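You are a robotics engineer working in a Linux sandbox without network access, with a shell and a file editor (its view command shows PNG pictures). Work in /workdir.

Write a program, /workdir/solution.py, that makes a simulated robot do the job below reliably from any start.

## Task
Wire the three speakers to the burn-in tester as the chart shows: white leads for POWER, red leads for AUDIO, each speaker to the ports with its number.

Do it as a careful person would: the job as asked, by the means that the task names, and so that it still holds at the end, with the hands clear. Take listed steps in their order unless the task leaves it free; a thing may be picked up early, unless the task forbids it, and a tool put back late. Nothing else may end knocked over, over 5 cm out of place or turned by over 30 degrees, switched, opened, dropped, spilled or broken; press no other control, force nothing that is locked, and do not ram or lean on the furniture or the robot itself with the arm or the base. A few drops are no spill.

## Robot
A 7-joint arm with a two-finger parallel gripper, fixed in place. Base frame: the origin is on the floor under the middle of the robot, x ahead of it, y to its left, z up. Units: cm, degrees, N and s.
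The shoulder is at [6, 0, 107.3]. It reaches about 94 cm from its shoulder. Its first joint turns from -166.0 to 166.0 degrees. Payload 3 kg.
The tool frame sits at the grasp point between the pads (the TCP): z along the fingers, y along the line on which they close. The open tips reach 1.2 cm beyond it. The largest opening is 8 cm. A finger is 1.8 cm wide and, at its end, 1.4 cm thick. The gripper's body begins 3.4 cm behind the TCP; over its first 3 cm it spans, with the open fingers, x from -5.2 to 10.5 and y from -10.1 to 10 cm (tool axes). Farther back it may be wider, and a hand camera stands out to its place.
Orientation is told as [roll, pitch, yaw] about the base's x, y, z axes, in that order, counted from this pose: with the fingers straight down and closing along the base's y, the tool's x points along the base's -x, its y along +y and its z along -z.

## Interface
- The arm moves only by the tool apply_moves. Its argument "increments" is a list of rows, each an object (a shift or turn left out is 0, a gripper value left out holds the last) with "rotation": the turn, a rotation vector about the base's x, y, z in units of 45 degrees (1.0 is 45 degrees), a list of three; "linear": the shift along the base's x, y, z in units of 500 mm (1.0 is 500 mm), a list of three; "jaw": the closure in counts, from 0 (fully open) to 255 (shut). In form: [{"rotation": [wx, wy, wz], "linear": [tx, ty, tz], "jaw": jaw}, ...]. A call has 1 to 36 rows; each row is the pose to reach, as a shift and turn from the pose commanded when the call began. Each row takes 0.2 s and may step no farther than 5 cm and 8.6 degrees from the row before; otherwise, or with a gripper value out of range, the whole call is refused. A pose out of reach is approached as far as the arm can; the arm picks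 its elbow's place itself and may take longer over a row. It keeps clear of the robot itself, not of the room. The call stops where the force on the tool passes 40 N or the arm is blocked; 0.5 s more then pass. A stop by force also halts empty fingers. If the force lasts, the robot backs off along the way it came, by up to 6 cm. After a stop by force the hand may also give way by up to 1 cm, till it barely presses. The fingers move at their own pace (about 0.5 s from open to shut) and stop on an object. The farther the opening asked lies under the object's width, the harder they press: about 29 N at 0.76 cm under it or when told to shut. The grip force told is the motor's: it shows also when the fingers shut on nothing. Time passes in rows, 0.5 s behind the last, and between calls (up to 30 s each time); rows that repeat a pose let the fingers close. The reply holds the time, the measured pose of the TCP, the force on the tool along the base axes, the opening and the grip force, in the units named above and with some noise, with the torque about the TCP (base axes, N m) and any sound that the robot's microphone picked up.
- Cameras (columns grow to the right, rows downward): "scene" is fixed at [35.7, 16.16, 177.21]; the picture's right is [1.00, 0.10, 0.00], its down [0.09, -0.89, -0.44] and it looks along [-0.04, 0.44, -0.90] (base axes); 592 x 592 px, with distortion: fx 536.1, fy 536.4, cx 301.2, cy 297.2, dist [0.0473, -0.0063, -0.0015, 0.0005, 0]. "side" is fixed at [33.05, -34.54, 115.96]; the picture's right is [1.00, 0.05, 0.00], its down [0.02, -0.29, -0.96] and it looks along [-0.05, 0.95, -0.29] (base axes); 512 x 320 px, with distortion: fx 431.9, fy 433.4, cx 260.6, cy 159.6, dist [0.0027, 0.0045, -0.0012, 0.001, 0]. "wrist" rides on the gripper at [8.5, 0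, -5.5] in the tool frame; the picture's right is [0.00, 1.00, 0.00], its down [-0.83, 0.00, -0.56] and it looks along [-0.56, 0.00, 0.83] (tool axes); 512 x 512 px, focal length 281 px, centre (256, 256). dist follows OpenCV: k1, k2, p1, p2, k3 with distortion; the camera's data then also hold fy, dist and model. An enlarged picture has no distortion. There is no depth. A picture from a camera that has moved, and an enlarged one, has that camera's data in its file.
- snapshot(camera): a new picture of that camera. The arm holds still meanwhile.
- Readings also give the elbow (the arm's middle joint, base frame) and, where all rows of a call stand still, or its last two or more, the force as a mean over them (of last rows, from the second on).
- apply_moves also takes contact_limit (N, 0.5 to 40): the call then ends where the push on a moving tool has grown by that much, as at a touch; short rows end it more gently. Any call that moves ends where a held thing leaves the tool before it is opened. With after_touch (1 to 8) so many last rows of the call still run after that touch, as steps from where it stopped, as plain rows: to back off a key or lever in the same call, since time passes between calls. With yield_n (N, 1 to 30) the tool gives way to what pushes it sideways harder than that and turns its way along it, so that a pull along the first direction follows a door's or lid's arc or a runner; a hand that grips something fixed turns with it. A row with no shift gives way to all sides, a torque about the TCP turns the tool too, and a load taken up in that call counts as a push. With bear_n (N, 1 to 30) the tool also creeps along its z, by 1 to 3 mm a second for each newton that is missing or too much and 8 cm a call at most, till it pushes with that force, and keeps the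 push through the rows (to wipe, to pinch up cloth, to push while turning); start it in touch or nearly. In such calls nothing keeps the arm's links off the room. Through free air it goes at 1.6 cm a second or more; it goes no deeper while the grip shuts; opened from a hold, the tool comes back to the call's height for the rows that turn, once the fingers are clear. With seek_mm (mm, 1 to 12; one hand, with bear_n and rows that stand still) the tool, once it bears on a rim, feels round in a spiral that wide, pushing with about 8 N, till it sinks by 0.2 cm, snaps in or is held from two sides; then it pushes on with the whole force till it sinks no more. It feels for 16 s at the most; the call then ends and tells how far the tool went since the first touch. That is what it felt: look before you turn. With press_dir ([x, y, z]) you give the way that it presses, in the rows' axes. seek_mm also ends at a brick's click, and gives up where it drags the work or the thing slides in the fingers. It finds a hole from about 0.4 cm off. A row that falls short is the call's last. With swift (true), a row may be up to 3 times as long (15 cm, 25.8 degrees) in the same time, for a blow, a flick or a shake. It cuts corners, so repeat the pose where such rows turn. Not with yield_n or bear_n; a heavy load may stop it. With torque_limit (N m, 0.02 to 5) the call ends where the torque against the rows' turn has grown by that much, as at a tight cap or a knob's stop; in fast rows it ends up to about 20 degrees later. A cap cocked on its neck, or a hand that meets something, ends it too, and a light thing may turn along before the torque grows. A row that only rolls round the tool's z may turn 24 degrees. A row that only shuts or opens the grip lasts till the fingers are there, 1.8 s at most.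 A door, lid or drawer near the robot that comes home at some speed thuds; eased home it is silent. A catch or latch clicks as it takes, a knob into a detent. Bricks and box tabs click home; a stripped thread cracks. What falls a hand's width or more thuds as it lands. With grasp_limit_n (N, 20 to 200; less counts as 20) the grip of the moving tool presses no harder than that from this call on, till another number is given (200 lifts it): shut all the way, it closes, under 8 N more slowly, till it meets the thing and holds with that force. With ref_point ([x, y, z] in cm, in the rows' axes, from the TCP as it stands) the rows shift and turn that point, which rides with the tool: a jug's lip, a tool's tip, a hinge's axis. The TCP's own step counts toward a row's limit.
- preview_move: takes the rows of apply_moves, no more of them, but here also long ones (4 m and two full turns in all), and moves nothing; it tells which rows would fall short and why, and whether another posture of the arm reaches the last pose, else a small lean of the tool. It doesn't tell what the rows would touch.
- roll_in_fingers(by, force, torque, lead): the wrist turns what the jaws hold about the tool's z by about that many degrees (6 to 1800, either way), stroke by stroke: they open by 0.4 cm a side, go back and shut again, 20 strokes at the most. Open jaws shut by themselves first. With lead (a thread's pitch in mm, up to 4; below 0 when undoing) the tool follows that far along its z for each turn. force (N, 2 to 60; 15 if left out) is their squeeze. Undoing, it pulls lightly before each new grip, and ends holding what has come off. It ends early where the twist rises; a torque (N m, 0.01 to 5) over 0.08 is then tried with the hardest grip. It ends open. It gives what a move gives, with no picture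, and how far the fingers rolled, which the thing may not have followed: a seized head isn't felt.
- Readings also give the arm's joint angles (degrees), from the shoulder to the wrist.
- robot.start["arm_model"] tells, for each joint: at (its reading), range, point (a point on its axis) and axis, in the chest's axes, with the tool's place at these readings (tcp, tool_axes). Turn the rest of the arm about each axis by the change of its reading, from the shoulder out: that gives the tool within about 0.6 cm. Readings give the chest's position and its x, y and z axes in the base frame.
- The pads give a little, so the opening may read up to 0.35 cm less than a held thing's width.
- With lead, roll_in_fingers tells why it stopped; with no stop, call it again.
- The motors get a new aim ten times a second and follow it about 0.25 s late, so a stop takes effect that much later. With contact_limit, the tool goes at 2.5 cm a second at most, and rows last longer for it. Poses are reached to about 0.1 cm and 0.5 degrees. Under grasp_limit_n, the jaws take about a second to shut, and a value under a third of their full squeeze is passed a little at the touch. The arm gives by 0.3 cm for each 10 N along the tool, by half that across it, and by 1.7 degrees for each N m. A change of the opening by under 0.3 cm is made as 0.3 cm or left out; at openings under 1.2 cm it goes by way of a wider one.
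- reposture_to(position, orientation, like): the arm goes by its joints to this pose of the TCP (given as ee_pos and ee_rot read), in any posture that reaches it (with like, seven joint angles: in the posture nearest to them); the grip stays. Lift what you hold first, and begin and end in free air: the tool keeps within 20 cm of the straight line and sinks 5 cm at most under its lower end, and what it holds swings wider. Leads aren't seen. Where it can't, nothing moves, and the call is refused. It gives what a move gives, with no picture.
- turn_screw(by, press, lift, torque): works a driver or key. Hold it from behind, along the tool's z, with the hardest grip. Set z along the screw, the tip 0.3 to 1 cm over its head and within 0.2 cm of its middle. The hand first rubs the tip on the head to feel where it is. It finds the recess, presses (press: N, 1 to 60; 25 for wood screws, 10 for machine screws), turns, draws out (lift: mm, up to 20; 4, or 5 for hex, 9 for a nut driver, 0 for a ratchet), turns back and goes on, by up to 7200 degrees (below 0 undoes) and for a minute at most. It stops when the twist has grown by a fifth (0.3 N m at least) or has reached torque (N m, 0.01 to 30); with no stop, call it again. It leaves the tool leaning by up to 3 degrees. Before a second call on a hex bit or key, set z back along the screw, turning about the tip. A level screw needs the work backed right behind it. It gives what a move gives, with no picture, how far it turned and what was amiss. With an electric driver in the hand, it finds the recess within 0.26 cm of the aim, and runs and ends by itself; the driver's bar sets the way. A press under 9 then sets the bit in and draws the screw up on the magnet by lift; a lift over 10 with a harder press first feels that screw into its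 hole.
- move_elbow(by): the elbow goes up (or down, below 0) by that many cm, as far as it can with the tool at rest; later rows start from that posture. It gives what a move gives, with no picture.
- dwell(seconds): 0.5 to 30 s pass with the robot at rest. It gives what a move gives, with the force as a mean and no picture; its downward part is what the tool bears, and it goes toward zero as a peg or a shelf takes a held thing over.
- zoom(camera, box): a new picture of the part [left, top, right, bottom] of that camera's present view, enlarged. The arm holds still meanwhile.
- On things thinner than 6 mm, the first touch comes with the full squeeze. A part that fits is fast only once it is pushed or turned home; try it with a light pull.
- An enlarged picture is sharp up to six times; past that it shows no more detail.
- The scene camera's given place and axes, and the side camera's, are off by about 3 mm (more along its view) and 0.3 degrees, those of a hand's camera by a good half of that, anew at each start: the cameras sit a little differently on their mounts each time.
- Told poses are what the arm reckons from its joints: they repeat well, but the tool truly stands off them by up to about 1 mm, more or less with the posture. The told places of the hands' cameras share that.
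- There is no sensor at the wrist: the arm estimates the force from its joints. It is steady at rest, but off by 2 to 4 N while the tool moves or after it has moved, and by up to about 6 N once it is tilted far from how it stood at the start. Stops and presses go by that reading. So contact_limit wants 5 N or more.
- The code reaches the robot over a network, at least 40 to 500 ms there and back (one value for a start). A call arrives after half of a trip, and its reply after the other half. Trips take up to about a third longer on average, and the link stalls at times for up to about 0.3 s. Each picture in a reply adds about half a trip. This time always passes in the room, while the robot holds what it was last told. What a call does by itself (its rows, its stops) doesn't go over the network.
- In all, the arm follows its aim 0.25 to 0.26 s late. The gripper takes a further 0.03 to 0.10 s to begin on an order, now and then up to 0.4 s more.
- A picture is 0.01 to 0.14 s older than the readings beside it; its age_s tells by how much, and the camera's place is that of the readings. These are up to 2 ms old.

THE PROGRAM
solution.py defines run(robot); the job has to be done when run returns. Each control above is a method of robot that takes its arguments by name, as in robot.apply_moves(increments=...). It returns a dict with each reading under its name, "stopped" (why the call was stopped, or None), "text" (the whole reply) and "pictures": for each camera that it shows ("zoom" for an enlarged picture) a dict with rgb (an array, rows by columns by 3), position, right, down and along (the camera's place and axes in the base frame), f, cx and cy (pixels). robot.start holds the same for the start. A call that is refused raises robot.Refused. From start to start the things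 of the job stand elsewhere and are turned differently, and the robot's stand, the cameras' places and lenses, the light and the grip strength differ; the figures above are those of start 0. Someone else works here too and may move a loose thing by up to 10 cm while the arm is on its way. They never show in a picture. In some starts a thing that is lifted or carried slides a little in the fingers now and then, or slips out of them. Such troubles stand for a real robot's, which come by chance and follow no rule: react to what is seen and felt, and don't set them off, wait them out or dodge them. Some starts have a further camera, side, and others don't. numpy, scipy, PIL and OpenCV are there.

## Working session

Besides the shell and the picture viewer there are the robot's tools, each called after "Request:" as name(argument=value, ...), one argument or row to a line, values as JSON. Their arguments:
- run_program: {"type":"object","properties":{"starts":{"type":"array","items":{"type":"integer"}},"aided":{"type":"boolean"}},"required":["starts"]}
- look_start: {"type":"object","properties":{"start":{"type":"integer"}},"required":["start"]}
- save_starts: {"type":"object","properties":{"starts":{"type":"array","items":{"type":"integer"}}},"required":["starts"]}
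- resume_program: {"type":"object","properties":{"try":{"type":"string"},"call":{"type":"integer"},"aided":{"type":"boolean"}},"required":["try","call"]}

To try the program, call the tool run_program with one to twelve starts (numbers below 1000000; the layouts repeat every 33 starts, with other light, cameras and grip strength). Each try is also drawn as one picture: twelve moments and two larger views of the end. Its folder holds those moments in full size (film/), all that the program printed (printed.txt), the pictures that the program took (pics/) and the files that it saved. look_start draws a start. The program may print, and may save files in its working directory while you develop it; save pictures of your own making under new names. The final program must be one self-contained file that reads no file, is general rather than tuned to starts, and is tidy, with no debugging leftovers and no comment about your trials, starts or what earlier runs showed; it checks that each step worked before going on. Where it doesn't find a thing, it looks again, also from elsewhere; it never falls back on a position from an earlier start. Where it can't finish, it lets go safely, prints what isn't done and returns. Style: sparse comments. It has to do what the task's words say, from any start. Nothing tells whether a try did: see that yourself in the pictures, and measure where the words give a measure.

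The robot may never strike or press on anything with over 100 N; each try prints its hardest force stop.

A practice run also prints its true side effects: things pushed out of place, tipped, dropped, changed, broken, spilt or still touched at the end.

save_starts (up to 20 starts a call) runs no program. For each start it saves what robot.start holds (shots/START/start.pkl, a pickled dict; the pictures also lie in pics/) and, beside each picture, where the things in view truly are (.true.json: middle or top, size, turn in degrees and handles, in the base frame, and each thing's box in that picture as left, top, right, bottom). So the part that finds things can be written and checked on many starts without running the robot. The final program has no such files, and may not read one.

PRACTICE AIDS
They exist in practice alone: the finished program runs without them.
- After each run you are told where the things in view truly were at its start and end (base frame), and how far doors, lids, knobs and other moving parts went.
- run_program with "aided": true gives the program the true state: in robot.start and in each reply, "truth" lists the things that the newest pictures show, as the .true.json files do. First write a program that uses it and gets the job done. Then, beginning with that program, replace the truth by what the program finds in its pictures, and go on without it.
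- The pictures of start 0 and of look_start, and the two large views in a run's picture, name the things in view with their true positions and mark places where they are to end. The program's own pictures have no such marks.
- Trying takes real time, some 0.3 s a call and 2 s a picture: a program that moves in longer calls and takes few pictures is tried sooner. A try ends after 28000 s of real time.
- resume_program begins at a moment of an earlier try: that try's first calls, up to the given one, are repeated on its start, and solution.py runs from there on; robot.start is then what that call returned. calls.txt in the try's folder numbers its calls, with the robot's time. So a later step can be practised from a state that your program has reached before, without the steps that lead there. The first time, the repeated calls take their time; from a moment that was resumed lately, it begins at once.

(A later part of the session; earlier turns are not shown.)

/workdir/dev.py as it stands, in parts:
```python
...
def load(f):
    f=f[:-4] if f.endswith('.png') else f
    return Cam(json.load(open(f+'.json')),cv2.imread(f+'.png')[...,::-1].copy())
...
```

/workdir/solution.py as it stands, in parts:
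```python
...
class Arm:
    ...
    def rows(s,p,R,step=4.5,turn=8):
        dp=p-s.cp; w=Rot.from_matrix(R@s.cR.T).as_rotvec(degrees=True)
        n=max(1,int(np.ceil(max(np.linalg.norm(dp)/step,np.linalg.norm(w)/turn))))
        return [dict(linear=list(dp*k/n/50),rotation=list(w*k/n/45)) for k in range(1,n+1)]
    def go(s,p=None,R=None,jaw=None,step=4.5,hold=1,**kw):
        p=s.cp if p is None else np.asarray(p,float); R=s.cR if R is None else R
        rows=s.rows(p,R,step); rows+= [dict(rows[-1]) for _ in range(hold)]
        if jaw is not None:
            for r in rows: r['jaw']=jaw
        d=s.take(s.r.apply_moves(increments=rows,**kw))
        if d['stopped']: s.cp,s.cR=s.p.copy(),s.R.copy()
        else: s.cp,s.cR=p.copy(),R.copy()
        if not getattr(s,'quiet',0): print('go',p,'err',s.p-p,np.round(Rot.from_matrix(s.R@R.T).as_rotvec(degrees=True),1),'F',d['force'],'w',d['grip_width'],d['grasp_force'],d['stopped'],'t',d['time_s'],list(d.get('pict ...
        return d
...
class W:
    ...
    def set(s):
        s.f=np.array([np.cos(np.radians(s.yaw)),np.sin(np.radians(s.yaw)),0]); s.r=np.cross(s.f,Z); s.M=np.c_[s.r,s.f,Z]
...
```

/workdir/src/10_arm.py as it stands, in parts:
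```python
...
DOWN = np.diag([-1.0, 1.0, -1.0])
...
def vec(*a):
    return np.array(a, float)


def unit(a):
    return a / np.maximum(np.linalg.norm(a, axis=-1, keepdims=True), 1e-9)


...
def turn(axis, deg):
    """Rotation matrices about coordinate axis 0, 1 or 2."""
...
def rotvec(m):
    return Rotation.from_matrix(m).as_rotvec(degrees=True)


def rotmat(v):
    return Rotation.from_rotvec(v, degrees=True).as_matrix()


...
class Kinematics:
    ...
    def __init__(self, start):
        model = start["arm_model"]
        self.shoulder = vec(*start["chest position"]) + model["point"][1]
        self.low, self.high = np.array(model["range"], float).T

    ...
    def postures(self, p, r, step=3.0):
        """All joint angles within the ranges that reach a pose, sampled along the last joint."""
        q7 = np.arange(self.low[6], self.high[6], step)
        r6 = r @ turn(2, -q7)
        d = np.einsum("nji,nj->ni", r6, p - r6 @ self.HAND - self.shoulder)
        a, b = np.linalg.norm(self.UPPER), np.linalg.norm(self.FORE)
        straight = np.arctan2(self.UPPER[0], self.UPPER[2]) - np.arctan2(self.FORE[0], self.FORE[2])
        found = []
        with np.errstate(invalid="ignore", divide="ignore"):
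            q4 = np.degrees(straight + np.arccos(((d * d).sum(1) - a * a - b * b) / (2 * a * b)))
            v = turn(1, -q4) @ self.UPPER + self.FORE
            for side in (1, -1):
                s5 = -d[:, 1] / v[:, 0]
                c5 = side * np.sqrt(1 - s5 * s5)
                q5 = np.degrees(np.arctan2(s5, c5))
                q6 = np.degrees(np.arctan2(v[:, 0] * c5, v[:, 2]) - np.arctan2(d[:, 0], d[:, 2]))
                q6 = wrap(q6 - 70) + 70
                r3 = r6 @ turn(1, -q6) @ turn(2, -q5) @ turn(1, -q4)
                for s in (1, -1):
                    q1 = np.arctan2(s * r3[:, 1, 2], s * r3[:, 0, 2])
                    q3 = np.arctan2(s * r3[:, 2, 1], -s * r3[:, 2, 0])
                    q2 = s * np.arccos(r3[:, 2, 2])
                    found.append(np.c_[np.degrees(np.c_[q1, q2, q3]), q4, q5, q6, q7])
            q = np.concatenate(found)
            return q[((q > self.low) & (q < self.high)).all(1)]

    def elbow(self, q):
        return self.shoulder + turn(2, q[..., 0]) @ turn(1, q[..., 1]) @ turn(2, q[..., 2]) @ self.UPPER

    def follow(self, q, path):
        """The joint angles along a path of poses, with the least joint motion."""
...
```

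```bash
cd /workdir; cat > src/20_view.py <<'E'


# ---------------------------------------------------------------- cameras

class View:
    """A picture with its camera: place p, and axes (right, down, along) as columns of r."""

    def __init__(self, data):
        self.rgb = data["rgb"]
        self.p = vec(*data["position"])
        u, _, v = np.linalg.svd(np.c_[data["right"], data["down"], data["along"]])
        self.r = u @ v
        self.f, self.c = data["f"], vec(data["cx"], data["cy"])
        self.lens = np.array([[self.f, 0, self.c[0]], [0, data.get("fy", self.f), self.c[1]], [0, 0, 1]])
        self.dist = np.array(data.get("dist", [0] * 5), float)

    def pixel(self, points):
        q = (np.asarray(points) - self.p) @ self.r
        return q[..., :2] / np.maximum(q[..., 2:], 1e-3) * self.f + self.c

    def ray(self, pixels):
        pixels = np.asarray(pixels, float)
        n = cv2.undistortPoints(pixels.reshape(-1, 1, 2), self.lens, self.dist).reshape(-1, 2)
        return (np.c_[n, np.ones(len(n))] @ self.r.T).reshape(pixels.shape[:-1] + (3,))

    def hit(self, pixels, axis, level):
        """Where the rays of pixels meet the plane on which a coordinate has this level."""
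        ray = self.ray(pixels)
        return self.p + ray * ((level - self.p[axis]) / ray[..., axis])[..., None]

    def shows(self, points, margin=0):
        uv = self.pixel(points)
        return ((uv > margin) & (uv < vec(*self.rgb.shape[1::-1]) - 1 - margin)).all(-1)

    def sample(self, points, image=None):
        uv = self.pixel(points).astype(np.float32)
        image = self.rgb if image is None else image
        return cv2.remap(image, uv[..., 0], uv[..., 1], cv2.INTER_LINEAR, borderMode=cv2.BORDER_REPLICATE)


def grid(origin, a, b, span_a, span_b, step):
    """Points of a plane, rows along b and columns along a."""
    s, t = (np.arange(lo, hi + step / 2, step) for lo, hi in (span_a, span_b))
    return origin + s[None, :, None] * a + t[:, None, None] * b


# ---------------------------------------------------------------- the arm

def hand(heading, lean):
    """Tool axes with the camera behind the fingers, which lean forward along the heading."""
    return turn(2, 90 + heading) @ turn(1, -lean) @ DOWN


def ahead(heading):
    return turn(2, heading) @ Y


def between(p0, r0, p1, r1, step=4.5, swing=8.0):
    w = rotvec(r1 @ r0.T)
    n = max(1, int(np.ceil(max(np.linalg.norm(p1 - p0) / step, np.linalg.norm(w) / swing))))
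    return [(p0 + (p1 - p0) * k / n, rotmat(w * k / n) @ r0) for k in range(1, n + 1)]


class Arm:
    """The robot, with all poses in a working frame that can be set."""

    def __init__(self, robot):
        self.robot, self.kin = robot, Kinematics(robot.start)
        self.origin, self.axes = np.zeros(3), np.eye(3)
        self.mount_shift, self.mount_turn = np.zeros(3), np.eye(3)
        self.read(robot.start)
        self.wrist = View(robot.start["pictures"]["wrist"])
        self.eye = (self.wrist.p - self.p) @ self.r, self.r.T @ self.wrist.r

    def read(self, reply):
        self.reply = reply
        self.p = (vec(*reply["ee_pos"]) - self.origin) @ self.axes
        self.r = self.axes.T @ Rotation.from_euler("xyz", reply["ee_rot"], degrees=True).as_matrix() @ DOWN
        self.q, self.width = vec(*reply["joint angles"]), reply["grip_width"]
        self.force = vec(*reply["force"]) @ self.axes
        self.stopped = reply["stopped"]

    def shift_frame(self, origin, yaw):
        self.origin, self.axes = self.origin + self.axes @ origin, self.axes @ turn(2, yaw)
        self.read(self.reply)

    def in_base(self, p, r):
        return self.origin + self.axes @ p, self.axes @ r

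    def rows(self, path, gap=None):
        rows = [{"linear": list(self.axes @ (p - self.p) / 50),
                 "rotation": list(self.axes @ rotvec(r @ self.r.T) / 45)} for p, r in path]
        for row in rows if gap is not None else ():
            row["jaw"] = int(np.clip(round(255 * (1 - gap / 8.1)), 0, 255))
        return rows

    def run(self, path, gap=None, **options):
        self.read(self.robot.apply_moves(increments=self.rows(path, gap), **options))

    def line(self, p, r=None, gap=None, step=4.5, rest=1, **options):
        path = between(self.p, self.r, p, self.r if r is None else r, step)
        self.run(path + path[-1:] * rest, gap, **options)

    def grip(self, gap):
        self.line(self.p, gap=gap)

    def repose(self, p, r, like):
        p, r = self.in_base(p, r)
        self.read(self.robot.reposture_to(position=list(p), like=list(like),
                                          orientation=list(Rotation.from_matrix(r @ DOWN).as_euler("xyz", degrees=True))))

    def view(self, data):
        view = View(data)
        view.p = (view.p + view.r @ self.mount_shift - self.origin) @ self.axes
        view.r = self.axes.T @ view.r @ self.mount_turn
        return view

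    def photo(self):
        return self.view(self.robot.snapshot(camera="wrist")["pictures"]["wrist"])

    def zoom_pixel(self, centre, times):
        size = self.wrist.rgb.shape[0]
        half = int(size / times / 2)
        x, y = (int(v) for v in np.clip(centre, half, size - half))
        return self.view(self.robot.zoom(camera="wrist", box=[x - half, y - half, x + half, y + half])["pictures"]["zoom"])

    def zoom(self, point, times):
        q = ((point - self.p) @ self.r - self.eye[0]) @ self.eye[1]
        return self.zoom_pixel(q[:2] / q[2] * self.wrist.f + self.wrist.c, times)
E
cat > src/30_tester.py <<'E'


# ---------------------------------------------------------------- the tester
# Its frame: x to the right along its face, y into it, z up from the mat.

def find_buttons(view, level):
    """The tester's origin and yaw from the row of three orange buttons, or None."""
    hsv = cv2.cvtColor(view.rgb, cv2.COLOR_RGB2HSV)
    mask = cv2.inRange(hsv, (8, 140, 110), (19, 255, 255))
    count, _, stats, centres = cv2.connectedComponentsWithStats(mask)
    blobs = [i for i in np.argsort(-stats[:, 4])[:25] if i and stats[i, 4] > 8]
    best = None
    for a, b, c in itertools.permutations([view.hit(centres[i], 2, level + 15.3) for i in blobs], 3):
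        miss = abs(np.linalg.norm(a - c) - 22.4) + np.linalg.norm(a + c - 2 * b)
        right = unit(c - a)
        inward = np.cross(Z, right)
        if inward @ (b - view.p) > -25 and miss < 3 and (best is None or miss < best[0]) and inward @ b > 0:
            best = miss, b + 1.7 * right - 2.6 * inward - 15.3 * Z, np.degrees(np.arctan2(right[1], right[0]))
    return best and best[1:]
E
cat > t1.py <<'E'
import pickle
np.set_printoptions(precision=2,suppress=True,linewidth=200)
def ease(kin,Q):
    m=np.minimum(Q-kin.low,kin.high-Q)
    return (np.maximum(0,40-m)**2).sum(-1)/100+np.maximum(0,128-kin.elbow(Q)[...,2])*.2
def run(robot):
    a=Arm(robot); log=[]
    for cam in ('scene','wrist','side'):
        if cam in robot.start['pictures']:
            got=find_buttons(View(robot.start['pictures'][cam]),74)
            if got: break
    print(cam,got); a.shift_frame(*got)
    def jump(p,r):
        Q=a.kin.postures(*a.in_base(p,r)); c=ease(a.kin,Q)+np.abs(Q-a.q).sum(1)/100; q=Q[c.argmin()]
        t=a.reply['time_s']; a.repose(p,r,q); print('jump',q,a.q-q,a.p-p,rotvec(a.r@r.T),a.reply['time_s']-t)
    def go(p,r,**k):
        path=between(a.p,a.r,p,r); pred=a.kin.follow(a.q,[a.in_base(*x) for x in path])[-1]; q0=a.q; p0=a.in_base(a.p,a.r)
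        a.line(p,r,**k); print('go',p,'q',a.q,'pred err',a.q-pred,'err',a.p-p,rotvec(a.r@r.T),a.stopped,'F',a.force); log.append(('go',q0,p0,a.in_base(p,r),a.q))
    def keep(tag,v):
        log.append((tag,v,a.p,a.r,a.width)); print('   mount',(v.p-a.p)@a.r,(a.r.T@v.r)[:,2]*100)
    jump(vec(5,-17,48),hand(0,-12))
    keep('survey',a.photo())
    for u in (-25,5,35): keep('tile',a.zoom(vec(u,-12,0),2.6))
    log.append(('truth',robot.snapshot(camera='scene').get('truth'),robot.snapshot(camera='wrist').get('truth')))
    go(vec(0,-28,12),hand(0,0))
    keep('cal',a.zoom_pixel((128,370),6)); keep('cal',a.zoom_pixel((384,370),6))
    a.grip(1.3); keep('cal',a.zoom_pixel((256,370),6)); a.grip(0); keep('cal',a.zoom_pixel((256,370),6)); a.grip(8)
    for u in (-10,0,10):
        go(vec(u,-10,10),hand(0,22)); keep('face',a.zoom(vec(u,0,7),2.2))
    go(vec(0,-15,12),hand(0,20)); go(vec(-20,-20,12),hand(90,32)); go(vec(-13,-8,8),hand(0,32)); go(vec(10,-20,12),hand(-80,20)); go(vec(10,-8,12),hand(0,20))
    pickle.dump((a.origin,a.axes,[(l[0],vars(l[1]))+l[2:] if isinstance(l[1],View) else l for l in log]),open('log.pkl','wb'))
E
cat src/10_arm.py src/20_view.py src/30_tester.py t1.py > solution.py; python3 - <<'E'
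import pickle
exec(open('/workdir/solution.py').read())
for k in range(33):
    st=pickle.load(open('/workdir/shots/%d/start.pkl'%k,'rb'))
    print(k,[(c,np.round(g[0],1),round(g[1])) for c in st['pictures'] for g in [find_buttons(View(st['pictures'][c]),74)] if g], st['ee_pos'])
E
```

```text
0 [('scene', array([42.5, 62.8, 74. ]), -45)] [40.67, 13.84, 116.05]
1 [('scene', array([42.9, 54.9, 74. ]), -45)] [41.6, 21.06, 111.54]
2 [('scene', array([38.5, 58.9, 74. ]), -45)] [-5.78, 38.81, 116.49]
3 [('scene', array([74.6, 19.5, 74. ]), -90)] [49.49, -18.23, 108.99]
4 [('scene', array([34.9, 62.3, 74. ]), -45)] [40.36, 17.7, 108.53]
5 [('scene', array([40. , 66.4, 74. ]), -45)] [-9.94, 44.71, 114.45]
6 [('scene', array([63.6,  9.1, 74. ]), -90), ('wrist', array([64.1,  8.9, 74. ]), -90)] [38.76, -6.27, 116.44]
7 [('scene', array([74.8, 24. , 74. ]), -90), ('wrist', array([74.1, 23.4, 74. ]), -90)] [54.46, -2.9, 117.71]
8 [('scene', array([59.6, 29.2, 74. ]), -90)] [29.71, 46.23, 111.03]
9 [('scene', array([31.3, 65.9, 74. ]), -45), ('wrist', array([31.2, 65.6, 74. ]), -45)] [-6.96, 48.39, 113.3]
10 [('scene', array([ 54.9, -34.7,  74. ]), -135), ('wrist', array([ 55. , -35.8,  74. ]), -135)] [25.75, -32.0, 116.38]
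11 [('scene', array([59.5, 24.3, 74. ]), -90), ('wrist', array([58.4, 24.2, 74. ]), -91)] [38.64, 29.28, 108.13]
12 [('scene', array([32., 52., 74.]), -45), ('wrist', array([31.8, 51.7, 74. ]), -45)] [32.64, 43.31, 112.23]
13 [('scene', array([28.2, 55.4, 74. ]), -45)] [33.6, 36.61, 115.28]
14 [('scene', array([74.1, 24. , 74. ]), -90), ('wrist', array([73.5, 24.1, 74. ]), -91)] [19.3, 39.34, 111.25]
15 [('scene', array([32.3, 59.3, 74. ]), -45)] [-17.29, 37.21, 113.15]
16 [('scene', array([32.2, 65.7, 74. ]), -45)] [17.24, 45.31, 108.63]
17 [('scene', array([39.9, 58.6, 74. ]), -45)] [3.51, 38.17, 109.25]
18 [] [0.94, 44.62, 110.76]
19 [('scene', array([39., 52., 74.]), -45), ('wrist', array([39. , 51.9, 74. ]), -45)] [32.39, 45.67, 107.11]
20 [('scene', array([32.2, 58.6, 74. ]), -45)] [34.41, 15.37, 111.33]
21 [('scene', array([31.5, 58.3, 74. ]), -45)] [-0.43, 43.15, 107.57]
22 [('scene', array([49.6, 62.9, 74. ]), -45)] [26.88, 25.88, 116.9]
23 [('scene', array([39.4, 59.5, 74. ]), -45)] [35.94, 35.78, 111.38]
24 [('scene', array([68.7,  9.5, 74. ]), -90)] [40.29, 37.41, 107.33]
25 [('scene', array([35.3, 48.6, 74. ]), -45), ('wrist', array([34.7, 48.2, 74. ]), -45)] [-9.46, 47.58, 116.78]
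26 [('scene', array([68.5, 24.7, 74. ]), -90)] [25.52, 41.35, 114.79]
27 [('scene', array([73.4, 24.2, 74. ]), -90)] [44.82, -15.86, 112.9]
28 [('scene', array([64. , 28.9, 74. ]), -90), ('wrist', array([64. , 28.6, 74. ]), -90)] [50.12, 16.58, 117.36]
29 [('scene', array([42.5, 62.6, 74. ]), -45), ('wrist', array([42.2, 62.3, 74. ]), -45)] [25.02, 45.41, 116.06]
30 [('scene', array([39. , 51.7, 74. ]), -45), ('wrist', array([38.4, 51.8, 74. ]), -45)] [8.31, 43.78, 116.71]
31 [('scene', array([64.5, 29.2, 74. ]), -90), ('wrist', array([64.2, 29. , 74. ]), -90)] [37.79, 20.35, 116.04]
32 [('scene', array([59.5, 29.3, 74. ]), -90), ('wrist', array([59. , 28.5, 74. ]), -90)] [40.16, 8.68, 110.48]
```

Request:
run_program(
  starts=[0,1,3,6,7,10,14,17,20,21,27,31],
  aided=true,
)

```text
start 0: the program ran to its end; ended at 29 s after 26 calls; force stops 0; side effects: none; picture: runs/011_start0/film.png
truly, at the start (base frame, cm): white power lead middle [31.3, 61.5, 74.2]; wide white plug middle [19.3, 70.8, 74.4], turned 53.0 degrees; slim white plug middle [43.2, 52.3, 74.4], turned -128.0 degrees; red audio lead middle [40.1, 48.9, 74.6]; red plug middle [38.4, 64.1, 74.6], turned -169.0 degrees; red plug middle [43.1, 33.7, 74.5], turned 12.0 degrees; white power lead middle [18.5, 58.0, 74.2]; wide white plug middle [9.8, 70.4, 74.4], turned 35.0 degrees; slim white plug middle [27.1, 45.7, 74.4], turned -145.0 degrees; red audio lead middle [44.5, 53.6, 74.2]; red plug middle [35.0, 65.8, 74.5], turned 38.0 degrees; red plug middle [53.9, 41.5, 74.5], turned -142.0 degrees; white power lead middle [29.4, 69.0, 74.2]; wide white plug middle [19.6, 80.5, 74.4], turned 40.0 degrees; slim white plug middle [39.0, 57.5, 74.4], turned -140.0 degrees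; red audio lead middle [43.8, 43.2, 74.4]
truly, at the end (base frame, cm): white power lead middle [31.3, 61.5, 74.2]; wide white plug middle [19.3, 70.8, 74.4], turned 53.0 degrees; slim white plug middle [43.2, 52.3, 74.4], turned -128.0 degrees; red audio lead middle [40.1, 48.9, 74.6]; red plug middle [38.4, 64.1, 74.6], turned -169.0 degrees; red plug middle [43.1, 33.7, 74.5], turned 12.0 degrees; white power lead middle [18.5, 58.0, 74.2]; wide white plug middle [9.8, 70.4, 74.4], turned 35.0 degrees; slim white plug middle [27.1, 45.7, 74.4], turned -145.0 degrees; red audio lead middle [44.5, 53.6, 74.2]; red plug middle [35.0, 65.8, 74.5], turned 38.0 degrees; red plug middle [53.9, 41.5, 74.5], turned -142.0 degrees; white power lead middle [29.4, 69.0, 74.2]; wide white plug middle [19.6, 80.5, 74.4], turned 40.0 degrees; slim white plug middle [39.0, 57.5, 74.4], turned -140.0 degrees; red audio lead middle [43.8, 43.2, 74.4]
scene (array([42.55, 62.77, 74.  ]), np.float64(-45.21389403767517))
jump [30.85  7.26 29.79 86.62 -0.31 98.62 16.  ] [ 4.75 -0.26 -5.29 -0.02  0.61 -0.02 -0.3 ] [-0.01  0.03  0.02] [-0.    0.   -0.19] 2.2
   mount [ 8.5  -0.07 -5.55] [-56.14  -0.02  82.75]
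   mount [ 8.53 -0.09 -5.57] [-56.17  -0.05  82.74]
   mount [ 8.54 -0.08 -5.57] [-56.17  -0.06  82.74]
   mount [ 8.54 -0.09 -5.56] [-56.17  -0.05  82.74]
go [  0. -28.  12.] q [ 35.5  10.   31.7 144.8 -11.6  27.4  32. ] pred err [-4.8   0.41  4.54 -0.   -1.94  0.43  1.03] err [-0.01 -0.07  0.  ] [-0.2  -0.1   0.41] None F [ 0.93 -1.76 -0.7 ]
   mount [ 8.52 -0.06 -5.56] [-56.14  -0.05  82.75]
   mount [ 8.52 -0.06 -5.55] [-56.14  -0.05  82.75]
   mount [ 8.52 -0.08 -5.56] [-56.12   0.06  82.77]
   mount [ 8.52 -0.08 -5.56] [-56.12   0.06  82.77]
go [-10. -10.  10.] q [ 60.   34.6   9.  111.5 -45.6  18.7  63.5] pred err [ 1.25 -0.14 -1.43  0.15  0.91 -0.51 -0.32] err [0.05 0.04 0.  ] [ 0.2  -0.09 -0.12] None F [-0.56 -0.28 -0.4 ]
   mount [ 8.47 -0.06 -5.55] [-56.06  -0.    82.81]
go [  0. -10.  10.] q [ 50.8  30.3   8.  120.1 -46.1  11.6  56.3] pred err [-0.02  0.02 -0.04  0.04  0.39 -0.28 -0.14] err [-0.02  0.   -0.03] [ 0.    0.28 -0.17] None F [-0.07 -1.06  0.9 ]
   mount [ 8.47 -0.06 -5.53] [-56.04   0.11  82.82]
go [ 10. -10.  10.] q [ 39.2  28.1   9.2 125.2 -44.9   7.2  45.3] pred err [-0.05 -0.05  0.13 -0.05  0.43  0.33 -0.52] err [-0.01  0.02  0.  ] [-0.2  -0.09  0.18] None F [ 0.36 -1.34 -0.3 ]
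   mount [ 8.46 -0.03 -5.56] [-56.09  -0.06  82.79]
go [  0. -15.  12.] q [ 49.9  22.1  10.  129.8 -44.3  11.9  56.2] pred err [ 0.43 -0.05 -0.59  0.11  0.15 -0.52  0.09] err [0.04 0.04 0.04] [ 0.2   0.28 -0.08] None F [-0.07 -0.92  0.1 ]
go [-20. -20.  12.] q [ 17.   57.3  60.7 117.9 -47.2  22.2 -34.1] pred err [ 0.39 -0.81 -0.6   0.38  0.4  -1.03 -0.23] err [-0.04 -0.04  0.04] [0.59 0.1  0.04] None F [ 0.92 -0.92  0.1 ]
go [-13.  -8.   8.] q [ 91.6  42.9 -22.8 109.1 -29.1   3.3  62.2] pred err [-0.22 -0.    0.22 -0.04 -0.53 -0.02  0.52] err [-0.05  0.    0.01] [ 0.    0.17 -0.18] None F [ 0.   -1.13 -0.6 ]
go [ 10. -20.  12.] q [101.5  20.5 -42.  134.9 -11.8  31.9 106.7] pred err [-2.94 -1.2   2.67  0.34 -2.83 -0.49  2.23] err [-0.02 -0.09 -0.04] [ 0.43  0.28 -0.02] None F [ 1.06 -0.92  1.1 ]
go [10. -8. 12.] q [ 54.   26.5  -2.1 123.9 -12.6   9.9  19.4] pred err [ 0.27  0.01 -0.43 -0.03 -1.85 -0.02  1.55] err [ 0.03  0.03 -0.02] [ 0.2  -0.56  0.01] None F [ 0.08 -1.34 -0.6 ]

start 1: the program ran to its end; ended at 30 s after 26 calls; force stops 0; side effects: none; picture: runs/011_start1/film.png
truly, at the start (base frame, cm): white power lead middle [13.6, 53.0, 74.2]; wide white plug middle [4.0, 64.8, 74.4], turned 39.0 degrees; slim white plug middle [23.0, 41.3, 74.4], turned -141.0 degrees; red audio lead middle [54.2, 26.9, 74.7]; red plug middle [42.7, 36.9, 74.5], turned 51.0 degrees; red plug middle [64.5, 15.5, 74.5], turned -139.0 degrees; white power lead middle [18.1, 55.5, 74.2]; wide white plug middle [7.4, 66.1, 74.4], turned 45.0 degrees; slim white plug middle [28.7, 44.8, 74.4], turned -135.0 degrees; red audio lead middle [44.3, 40.8, 74.3]; red plug middle [32.6, 50.8, 74.5], turned 53.0 degrees; red plug middle [54.7, 29.4, 74.5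], turned -143.0 degrees; white power lead middle [30.0, 63.0, 74.2]; wide white plug middle [21.9, 75.8, 74.4], turned 32.0 degrees; slim white plug middle [38.0, 50.3, 74.4], turned -148.0 degrees; red audio lead middle [58.0, 30.4, 74.7]
truly, at the end (base frame, cm): white power lead middle [13.6, 53.0, 74.2]; wide white plug middle [4.0, 64.8, 74.4], turned 39.0 degrees; slim white plug middle [23.0, 41.3, 74.4], turned -141.0 degrees; red audio lead middle [54.2, 26.9, 74.7]; red plug middle [42.7, 36.9, 74.5], turned 51.0 degrees; red plug middle [64.5, 15.5, 74.5], turned -139.0 degrees; white power lead middle [18.1, 55.5, 74.2]; wide white plug middle [7.4, 66.1, 74.4], turned 45.0 degrees; slim white plug middle [28.7, 44.8, 74.4], turned -135.0 degrees; red audio lead middle [44.3, 40.8, 74.3]; red plug middle [32.6, 50.8, 74.5], turned 53.0 degrees; red plug middle [54.7, 29.4, 74.5], turned -143.0 degrees; white power lead middle [30.0, 63.0, 74.2]; wide white plug middle [21.9, 75.8, 74.4], turned 32.0 degrees; slim white plug middle [38.0, 50.3, 74.4], turned -148.0 degrees; red audio lead middle [58.0, 30.4, 74.7]
scene (array([42.95, 54.93, 74.  ]), np.float64(-44.946645724980364))
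jump [ 34.86  -5.7   17.42 100.9    3.17  96.46   7.  ] [ 1.54  0.   -1.32  0.1  -0.17 -0.16  0.1 ] [-0.04  0.    0.01] [ 0.1  -0.1   0.07] 1.9
   mount [ 8.58 -0.05 -5.52] [-56.15   0.29  82.75]
   mount [ 8.53 -0.05 -5.51] [-56.12   0.27  82.77]
   mount [ 8.53 -0.05 -5.51] [-56.12   0.27  82.77]
   mount [ 8.53 -0.05 -5.51] [-56.13   0.26  82.76]
go [  0. -28.  12.] q [ 39.1  -0.7  25.1 158.    1.6  22.9  17.6] pred err [-0.71 -0.01  0.8   0.01  0.86  0.27 -0.78] err [ 0.02 -0.07 -0.02] [-0.3   0.2  -0.05] None F [ 0.42  0.57 -0.6 ]
   mount [ 8.55 -0.   -5.6 ] [-56.28   0.07  82.66]
   mount [ 8.54 -0.01 -5.6 ] [-56.27   0.06  82.67]
   mount [ 8.55 -0.   -5.59] [-56.25   0.05  82.68]
   mount [ 8.55 -0.   -5.59] [-56.25   0.05  82.68]
go [-10. -10.  10.] q [ 62.4  25.9   1.1 126.6 -49.9   9.6  66.6] pred err [ 1.98 -0.08 -2.01  0.18  0.89 -0.72 -0.16] err [0.06 0.03 0.01] [ 0.2  -0.   -0.25] None F [ 0.92 -0.07 -1.5 ]
   mount [ 8.54 -0.01 -5.56] [-56.38  -0.01  82.59]
go [  0. -10.  10.] q [ 52.9  23.1  -1.  133.  -51.4   2.9  58. ] pred err [ 0.87  0.04 -1.04  0.07 -0.7  -0.51  0.85] err [ 0.06 -0.02 -0.02] [ 0.3  -0.   -0.05] None F [-0.49  0.21 -0.8 ]
   mount [ 8.53  0.07 -5.59] [-56.22  -0.14  82.7 ]
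go [ 10. -10.  10.] q [ 35.6  22.3   5.1 136.2 -47.7  -0.2  42.3] pred err [-0.39  0.05  0.63  0.06  0.7   0.16 -0.9 ] err [-0.09 -0.03  0.  ] [-0.1   0.09  0.28] None F [-0.28 -0.28 -1.  ]
   mount [ 8.53  0.03 -5.56] [-56.22  -0.2   82.7 ]
go [  0. -15.  12.] q [ 49.2  14.6   4.1 142.2 -47.9   5.3  55. ] pred err [ 0.01  0.06  0.1  -0.16  0.26  0.37 -0.24] err [-0.07  0.07  0.02] [-0.1  -0.19  0.08] None F [-0.07  0.5  -1.6 ]
go [-20. -20.  12.] q [  4.   53.5  64.4 132.4 -52.6  18.9 -31.6] pred err [ 0.21 -0.7  -0.22  0.23  0.87 -0.43 -0.29] err [ 0.04 -0.02  0.02] [-0.09 -0.1  -0.2 ] None F [ 0.43  0.99 -0.9 ]
go [-13.  -8.   8.] q [101.3  38.  -29.7 127.    1.3  -8.   34.6] pred err [-0.45 -0.07  1.39 -0.03  5.14 -0.18 -5.11] err [-0.02  0.03  0.  ] [-0.1   0.17  0.35] None F [ 0.14  0.28 -2.1 ]
go [ 10. -20.  12.] q [130.8  30.  -71.1 146.7  19.   26.8  79.5] pred err [-1.83 -2.7   0.9   0.2  -5.7  -0.69  4.1 ] err [ 0.11 -0.03 -0.04] [-0.37 -0.06 -0.29] None F [ 0.49 -0.35 -0.9 ]
go [10. -8. 12.] q [ 56.2  20.2  -6.8 135.9   9.1   4.1  -4. ] pred err [-0.68 -0.02  0.59  0.05 -0.81 -0.13  0.43] err [-0.06  0.04  0.02] [0.1  0.   0.25] None F [-0.14 -0.28 -1.6 ]

start 3: the program ran to its end; ended at 43 s after 26 calls; force stops 0; side effects: none; picture: runs/011_start3/film.png
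truly, at the start (base frame, cm): white power lead middle [51.7, 37.9, 74.2]; wide white plug middle [51.6, 53.1, 74.4], turned 0.0 degrees; slim white plug middle [51.8, 22.9, 74.4], turned -180.0 degrees; red audio lead middle [55.5, -1.8, 74.2]; red plug middle [55.6, 13.6, 74.5], turned -1.0 degrees; red plug middle [55.3, -17.2, 74.5], turned 179.0 degrees; white power lead middle [68.7, 36.2, 74.4]; wide white plug middle [65.4, 50.9, 74.4], turned 11.0 degrees; slim white plug middle [71.6, 21.4, 74.4], turned -171.0 degrees; red audio lead middle [59.8, 10.8, 74.2]; red plug middle [59.2, 26.2, 74.5], turned 2.0 degrees; red plug middle [60.2, -4.6, 74.5], turned -178.0 degrees; white power lead middle [70.0, 30.0, 74.2]; wide white plug middle [73.1, 44.8, 74.4], turned -12.0 degrees; slim white plug middle [67.0, 15.3, 74.4], turned 168.0 degrees; red audio lead middle [61.9, -2.2, 74.2]
truly, at the end (base frame, cm): white power lead middle [51.7, 37.9, 74.2]; wide white plug middle [51.6, 53.1, 74.4], turned 0.0 degrees; slim white plug middle [51.8, 22.9, 74.4], turned -180.0 degrees; red audio lead middle [55.5, -1.8, 74.2]; red plug middle [55.6, 13.6, 74.5], turned -1.0 degrees; red plug middle [55.3, -17.2, 74.5], turned 179.0 degrees; white power lead middle [68.7, 36.2, 74.4]; wide white plug middle [65.4, 50.9, 74.4], turned 11.0 degrees; slim white plug middle [71.6, 21.4, 74.4], turned -171.0 degrees; red audio lead middle [59.8, 10.8, 74.2]; red plug middle [59.2, 26.2, 74.5], turned 2.0 degrees; red plug middle [60.2, -4.6, 74.5], turned -178.0 degrees; white power lead middle [70.0, 30.0, 74.2]; wide white plug middle [73.1, 44.8, 74.4], turned -12.0 degrees; slim white plug middle [67.0, 15.3, 74.4], turned 168.0 degrees; red audio lead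 middle [61.9, -2.2, 74.2]
scene (array([74.56, 19.51, 74.  ]), np.float64(-90.15881060841474))
jump [ 48.81   4.44 -35.99  90.1    5.3   98.01  13.  ] [-12.91  -0.64  13.79  -0.    -1.    -0.11   0.8 ] [-0.02 -0.01  0.05] [0.1  0.   0.06] 2.4
   mount [ 8.45 -0.   -5.51] [-56.22   0.09  82.7 ]
   mount [ 8.45 -0.01 -5.51] [-56.25   0.09  82.68]
   mount [ 8.45 -0.01 -5.51] [-56.24   0.08  82.69]
   mount [ 8.45 -0.01 -5.51] [-56.24   0.08  82.69]
go [  0. -28.  12.] q [ 38.9   7.3 -12.6 147.1   3.6  25.9  23.3] pred err [-3.2  -0.01  3.02  0.04 -0.89 -0.07  0.58] err [ 0.06 -0.03 -0.06] [-0.1   0.   -0.04] None F [ 0.1 -1.  -0.4]
   mount [ 8.41  0.   -5.59] [-56.26   0.03  82.67]
   mount [ 8.41  0.   -5.6 ] [-56.26   0.03  82.68]
   mount [ 8.44 -0.01 -5.57] [-56.26   0.03  82.68]
   mount [ 8.44 -0.01 -5.57] [-56.26   0.03  82.68]
go [-10. -10.  10.] q [ 47.7  34.5 -20.3 116.9  -1.7  11.6  34.5] pred err [ 1.59  0.34 -1.3  -0.13  3.12  0.14 -2.19] err [-0.09  0.02  0.02] [-0.1   0.   -0.04] None F [-0.8  0.4 -2.1]
   mount [ 8.43 -0.05 -5.51] [-56.31   0.08  82.64]
go [  0. -10.  10.] q [ 36.1  29.3 -16.8 126.3  -1.9   5.   24.8] pred err [-0.28 -0.01  0.27  0.02 -0.05 -0.11 -0.05] err [ 0.06  0.03 -0.04] [ 0.    0.09 -0.  ] None F [ 0.3  0.7 -1.5]
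   mount [ 8.44  0.06 -5.54] [-56.19  -0.05  82.72]
go [ 10. -10.  10.] q [ 19.4  25.8  -9.8 131.8  -2.1   1.1  13.8] pred err [-0.13 -0.11  0.06  0.03 -0.    0.04  0.09] err [-0.    0.    0.04] [ 0.    0.09 -0.  ] None F [-0.6  0.1 -2.4]
   mount [ 8.43 -0.03 -5.57] [-56.17  -0.02  82.74]
go [  0. -15.  12.] q [ 43.3  21.4 -22.1 135.3  -4.3   6.4  28.3] pred err [ 1.03  0.12 -0.96 -0.02 -0.49  0.07  0.75] err [-0.02 -0.08 -0.03] [ 0.   -0.38 -0.08] None F [ 0.3  0.7 -1.1]
go [-20. -20.  12.] q [-19.5  46.3  53.6 122.  -22.2  15.  -49.5] pred err [-0.31  0.37  0.26 -0.22 -0.48  0.41 -0.11] err [0.01 0.1  0.01] [-0.    0.1   0.36] None F [-0.4  0.8  1. ]
go [-13.  -8.   8.] q [ 63.2  46.8 -32.  112.2  23.3   1.9  22.3] pred err [-0.1  -0.17  0.18  0.27  0.17 -0.27  0.12] err [ 0.   -0.09  0.06] [ 0.1   0.34 -0.13] None F [-1.8  0.8 -2.3]
go [ 10. -20.  12.] q [ 89.9  44.3 -69.7 135.1  36.5  38.6  73.8] pred err [-0.28 -0.18  0.15 -0.08 -0.26  0.1  -0.05] err [ 0.01  0.02 -0.03] [-0.3   0.05  0.16] None F [ 0.51 -1.9  -2.1 ]
go [10. -8. 12.] q [ 38.8  28.3 -26.  125.3  33.   11.5 -13.5] pred err [ 0.23  0.07 -0.24 -0.22  0.59  0.47 -0.29] err [0.   0.03 0.01] [-0.2   0.28 -0.24] None F [-0.4  0.3 -1.7]

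start 6: the program ran to its end; ended at 28 s after 26 calls; force stops 0; side effects: none; picture: runs/011_start6/film.png
truly, at the start (base frame, cm): white power lead middle [41.6, 23.3, 74.2]; wide white plug middle [41.6, 38.4, 74.4], turned 0.0 degrees; slim white plug middle [41.7, 8.2, 74.4], turned -180.0 degrees; red audio lead middle [49.0, -19.1, 74.2]; red plug middle [46.1, -3.9, 74.5], turned 11.0 degrees; red plug middle [51.8, -34.2, 74.5], turned -169.0 degrees; white power lead middle [55.4, 18.2, 74.4]; wide white plug middle [46.0, 29.8, 74.5], turned 47.0 degrees; slim white plug middle [62.0, 4.8, 74.4], turned -160.0 degrees; red audio lead middle [58.5, -4.4, 74.4]; red plug middle [62.7, 10.2, 74.6], turned -26.0 degrees; red plug middle [57.8, -19.7, 74.5], turned -176.0 degrees; white power lead middle [55.0, 26.9, 74.2]; wide white plug middle [58.0, 41.8, 74.4], turned -11.0 degrees; slim white plug middle [52.4, 12.2, 74.4], turned 171.0 degrees; red audio lead middle [53.1, -11.4, 74.2]
truly, at the end (base frame, cm): white power lead middle [41.6, 23.3, 74.2]; wide white plug middle [41.6, 38.4, 74.4], turned 0.0 degrees; slim white plug middle [41.7, 8.2, 74.4], turned -180.0 degrees; red audio lead middle [49.0, -19.1, 74.2]; red plug middle [46.1, -3.9, 74.5], turned 11.0 degrees; red plug middle [51.8, -34.2, 74.5], turned -169.0 degrees; white power lead middle [55.4, 18.2, 74.4]; wide white plug middle [46.0, 29.8, 74.5], turned 47.0 degrees; slim white plug middle [62.0, 4.8, 74.4], turned -160.0 degrees; red audio lead middle [58.5, -4.4, 74.4]; red plug middle [62.7, 10.2, 74.6], turned -26.0 degrees; red plug middle [57.8, -19.7, 74.5], turned -176.0 degrees; white power lead middle [55.0, 26.9, 74.2]; wide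 white plug middle [58.0, 41.8, 74.4], turned -11.0 degrees; slim white plug middle [52.4, 12.2, 74.4], turned 171.0 degrees; red audio lead middle [53.1, -11.4, 74.2]
ene (array([63.64,  9.07, 74.  ]), np.float64(-89.97417460691643))
jump [  0.57 -19.13   3.8  115.06   2.09  96.     4.  ] [-0.67 -0.07  0.7   0.04  0.01 -0.    0.1 ] [-0.05 -0.01 -0.04] [-0.   -0.29 -0.06] 1.6
   mount [ 8.56  0.03 -5.55] [-56.44  -0.06  82.55]
   mount [ 8.56  0.01 -5.54] [-56.45  -0.01  82.55]
   mount [ 8.56 -0.   -5.54] [-56.46   0.01  82.53]
   mount [ 8.56 -0.01 -5.54] [-56.47   0.01  82.53]
go [  0. -28.  12.] q [  6.4 -12.8  13.1 172.3   9.4  20.6  10.2] pred err [ 0.67 -0.15 -0.87  0.07  0.62  0.33 -0.91] err [ 0.05 -0.03  0.07] [-0.2   0.4   0.17] None F [ 1.1  0.4 -0.2]
   mount [ 8.52  0.05 -5.54] [-56.38  -0.21  82.59]
   mount [ 8.52  0.06 -5.55] [-56.39  -0.2   82.59]
   mount [ 8.54  0.06 -5.54] [-56.38  -0.3   82.59]
   mount [ 8.54  0.06 -5.54] [-56.38  -0.3   82.59]
go [-10. -10.  10.] q [ 16.9  18.   -2.1 138.9 -69.9   5.3  84.2] pred err [ 5.13  0.   -5.11  0.36  1.73 -1.33 -0.56] err [ 0.04 -0.01 -0.08] [ 0.1   0.09 -0.29] None F [ 0.4 -0.1 -1. ]
   mount [ 8.52  0.07 -5.57] [-56.27  -0.26  82.66]
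go [  0. -10.  10.] q [ 10.8  16.5 -10.3 142.1 -79.2  -2.5  81. ] pred err [ 0.52 -0.01 -0.51 -0.05 -0.34 -0.21  0.31] err [0.   0.02 0.06] [0.1  0.   0.17] None F [ 1.3 -1.4 -1.3]
   mount [ 8.49  0.1  -5.53] [-56.34  -0.27  82.62]
go [ 10. -10.  10.] q [ -0.9  17.4 -13.2 142.5 -82.1  -8.8  70.8] pred err [ 0.32  0.18 -0.47 -0.48 -2.02 -0.21  1.91] err [ 0.   -0.04 -0.02] [0.1  0.   0.17] None F [ 0.7  0.5 -1.2]
   mount [ 8.51  0.03 -5.55] [-56.38  -0.31  82.59]
go [  0. -15.  12.] q [  5.1   6.7  -3.5 153.3 -68.    0.3  69.6] pred err [ 0.3  -0.12 -0.02  0.13  1.3   0.23 -1.08] err [-0.03  0.01 -0.01] [-0.1  -0.19  0.01] None F [ 1.6 -0.  -1.8]
go [-20. -20.  12.] q [  -5.8   31.    26.2  122.4 -137.5  -26.    68.3] pred err [-24.62   3.33  28.68  -4.43 -24.34   8.81  21.19] err [ 0.01  0.02 -0.04] [-0.   -0.3  -0.43] None F [ 0.3  0.9 -1.8]
go [-13.  -8.   8.] q [ -31.9   37.2   52.4  132.1 -112.    33.7  110.8] pred err [ 0.28 -0.46 -0.39  0.04 -0.25 -0.68  0.31] err [-0.03  0.01  0.08] [0.1  0.17 0.28] None F [ 0.9 -0.7 -0.7]
go [ 10. -20.  12.] q [ -78.2   98.7   86.   152.4 -120.4  106.7  118.4] pred err [-14.89 103.48  20.94  -7.09 -80.87  81.95   0.2 ] err [-8.67  4.72 -1.49] [ 3.9  -3.42 31.39] None F [ 1.4 -0.  -1.2]
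go [10. -8. 12.] q [ -91.8   82.3   83.2  142.2 -107.1   67.5   55. ] pred err [  1.78 -14.35  -2.09  -0.97   6.02 -12.13   4.27] err [-0.02  0.03 -0.05] [-0.   -0.   -0.33] None F [-0.1 -0.8 -1.3]

start 7: the program ran to its end; ended at 28 s after 26 calls; force stops 0; side effects: none; picture: runs/011_start7/film.png
truly, at the start (base frame, cm): white power lead middle [64.8, 28.3, 74.5]; wide white plug middle [56.3, 39.4, 74.4], turned 56.0 degrees; slim white plug middle [65.5, 14.1, 74.4], turned 170.0 degrees; red audio lead middle [53.4, 5.7, 74.2]; red plug middle [53.2, 21.1, 74.5], turned 1.0 degrees; red plug middle [53.5, -9.7, 74.5], turned -179.0 degrees; white power lead middle [68.8, 41.5, 74.4]; wide white plug middle [66.5, 56.4, 74.4], turned 8.0 degrees; slim white plug middle [70.5, 26.6, 74.4], turned -177.0 degrees; red audio lead middle [59.5, 13.2, 74.2]; red plug middle [59.1, 28.6, 74.5], turned 1.0 degrees; red plug middle [59.7, -2.2, 74.5], turned -179.0 degrees; white power lead middle [68.9, 43.3, 74.2]; wide white plug middle [72.2, 58.1, 74.4], turned -11.0 degrees; slim white plug middle [65.6, 28.6, 74.4], turned 171.0 degrees; red audio lead middle [62.0, 1.7, 74.2]
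truly, at the end (base frame, cm): white power lead middle [64.8, 28.3, 74.5]; wide white plug middle [56.3, 39.4, 74.4], turned 56.0 degrees; slim white plug middle [65.5, 14.1, 74.4], turned 170.0 degrees; red audio lead middle [53.4, 5.7, 74.2]; red plug middle [53.2, 21.1, 74.5], turned 1.0 degrees; red plug middle [53.5, -9.7, 74.5], turned -179.0 degrees; white power lead middle [68.8, 41.5, 74.4]; wide white plug middle [66.5, 56.4, 74.4], turned 8.0 degrees; slim white plug middle [70.5, 26.6, 74.4], turned -177.0 degrees; red audio lead middle [59.5, 13.2, 74.2]; red plug middle [59.1, 28.6, 74.5], turned 1.0 degrees; red plug middle [59.7, -2.2, 74.5], turned -179.0 degrees; white power lead middle [68.9, 43.3, 74.2]; wide white plug middle [72.2, 58.1, 74.4], turned -11.0 degrees; slim white plug middle [65.6, 28.6, 74.4], turned 171.0 degrees; red audio lead middle [62.0, 1.7, 74.2]
scene (array([74.77, 23.98, 74.  ]), np.float64(-89.87055483541992))
jump [14.17  6.56  4.78 86.47  3.34 98.35 19.  ] [-5.67 -0.06  6.12  0.13 -0.54 -0.15  0.6 ] [-0.07 -0.07 -0.01] [ 0.1  -0.   -0.13] 1.7
   mount [ 8.49 -0.04 -5.6 ] [-56.27   0.11  82.67]
   mount [ 8.46 -0.05 -5.58] [-56.2    0.14  82.71]
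   mount [ 8.47 -0.07 -5.57] [-56.19   0.17  82.72]
   mount [ 8.46 -0.08 -5.57] [-56.18   0.18  82.73]
go [  0. -28.  12.] q [ 20.3   9.9   9.5 142.9  -3.3  27.3  32.3] pred err [ 5.66 -0.29 -5.51  0.09  2.4  -0.15 -2.05] err [0.07 0.06 0.03] [-0.    0.2   0.17] None F [-1.4 -0.3  0.3]
   mount [ 8.55 -0.03 -5.55] [-56.26  -0.03  82.67]
   mount [ 8.54 -0.03 -5.55] [-56.25  -0.03  82.68]
   mount [ 8.55 -0.05 -5.55] [-56.25   0.06  82.68]
   mount [ 8.55 -0.04 -5.55] [-56.25   0.06  82.68]
go [-10. -10.  10.] q [ 35.9  35.5  -6.6 110.4 -26.3  17.   54.8] pred err [ 0.88  0.06 -0.8   0.12  0.69 -0.12 -0.59] err [ 0.04 -0.07 -0.09] [ 0.   -0.28  0.16] None F [ 0.4 -0.5  0.1]
   mount [ 8.49 -0.08 -5.57] [-56.32   0.13  82.63]
go [  0. -10.  10.] q [ 27.6  30.2  -7.2 120.8 -26.9   9.9  47.9] pred err [ 0.08  0.03 -0.03 -0.18  0.59  0.3  -0.3 ] err [-0.04  0.1   0.08] [-0.1   0.09 -0.19] None F [ 1.4 -1.7  0.3]
   mount [ 8.52 -0.04 -5.57] [-56.3    0.04  82.65]
go [ 10. -10.  10.] q [ 16.   26.7  -5.4 128.2 -26.8   4.1  38.1] pred err [ 0.26 -0.15 -0.19  0.22  0.51 -0.04 -0.19] err [-0.   -0.11 -0.02] [-0.1   0.09 -0.19] None F [-0.7 -0.9 -1.4]
   mount [ 8.43 -0.05 -5.58] [-56.32   0.08  82.63]
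go [  0. -15.  12.] q [ 30.3  22.2  -8.  130.  -27.2  10.4  49.2] pred err [ 0.31  0.07 -0.35 -0.06  0.08 -0.3  -0.11] err [-0.05  0.07  0.05] [0.2  0.09 0.2 ] None F [-0.9 -1.5 -1. ]
go [-20. -20.  12.] q [-16.6  53.2  55.3 114.9 -37.9  18.8 -35.6] pred err [-0.09  0.19  0.12 -0.23 -0.76  0.33  0.31] err [ 0.04  0.07 -0.01] [ 0.17 -0.2   0.16] None F [-0.4 -1.4  1.7]
go [-13.  -8.   8.] q [ 59.   46.7 -28.8 106.9  -5.7   5.8  48.5] pred err [ 1.    0.33 -0.74  0.1   3.45  0.13 -2.51] err [ 0.01 -0.02 -0.02] [-0.2   0.   -0.13] None F [ 1.  -0.7  0.7]
go [ 10. -20.  12.] q [ 80.4  30.3 -58.  133.5  10.3  35.4  96.5] pred err [-0.95 -0.85  0.85  0.12 -1.83 -0.07  1.59] err [-0.01 -0.07 -0.04] [ 0.02 -0.1  -0.33] None F [-2.6  -0.29 -0.2 ]
go [10. -8. 12.] q [ 27.5  26.7 -13.6 124.9   3.4   9.7  12.7] pred err [-0.48 -0.13  0.4   0.12 -0.91 -0.14  0.45] err [ 0.05 -0.    0.03] [ 0.1  -0.09  0.24] None F [-0.1 -0.4 -0.6]

start 10: the program ran to its end; ended at 28 s after 26 calls; force stops 0; side effects: none; picture: runs/011_start10/film.png
truly, at the start (base frame, cm): white power lead middle [50.7, -7.6, 74.2]; wide white plug middle [61.1, 3.3, 74.4], turned -44.0 degrees; slim white plug middle [40.3, -18.5, 74.4], turned 136.0 degrees; red audio lead middle [29.6, -37.5, 74.3]; red plug middle [39.0, -25.4, 74.5], turned -36.0 degrees; red plug middle [18.0, -47.4, 74.5], turned 121.0 degrees; white power lead middle [56.2, -26.0, 74.2]; wide white plug middle [65.4, -14.0, 74.4], turned -37.0 degrees; slim white plug middle [47.0, -37.9, 74.4], turned 143.0 degrees; red audio lead middle [42.0, -37.6, 74.2]; red plug middle [52.1, -26.0, 74.5], turned -41.0 degrees; red plug middle [31.9, -49.3, 74.5], turned 139.0 degrees; white power lead middle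 [69.0, -22.5, 74.2]; wide white plug middle [82.3, -15.2, 74.4], turned -61.0 degrees; slim white plug middle [56.0, -30.0, 74.4], turned 120.0 degrees; red audio lead middle [33.6, -33.6, 74.4]
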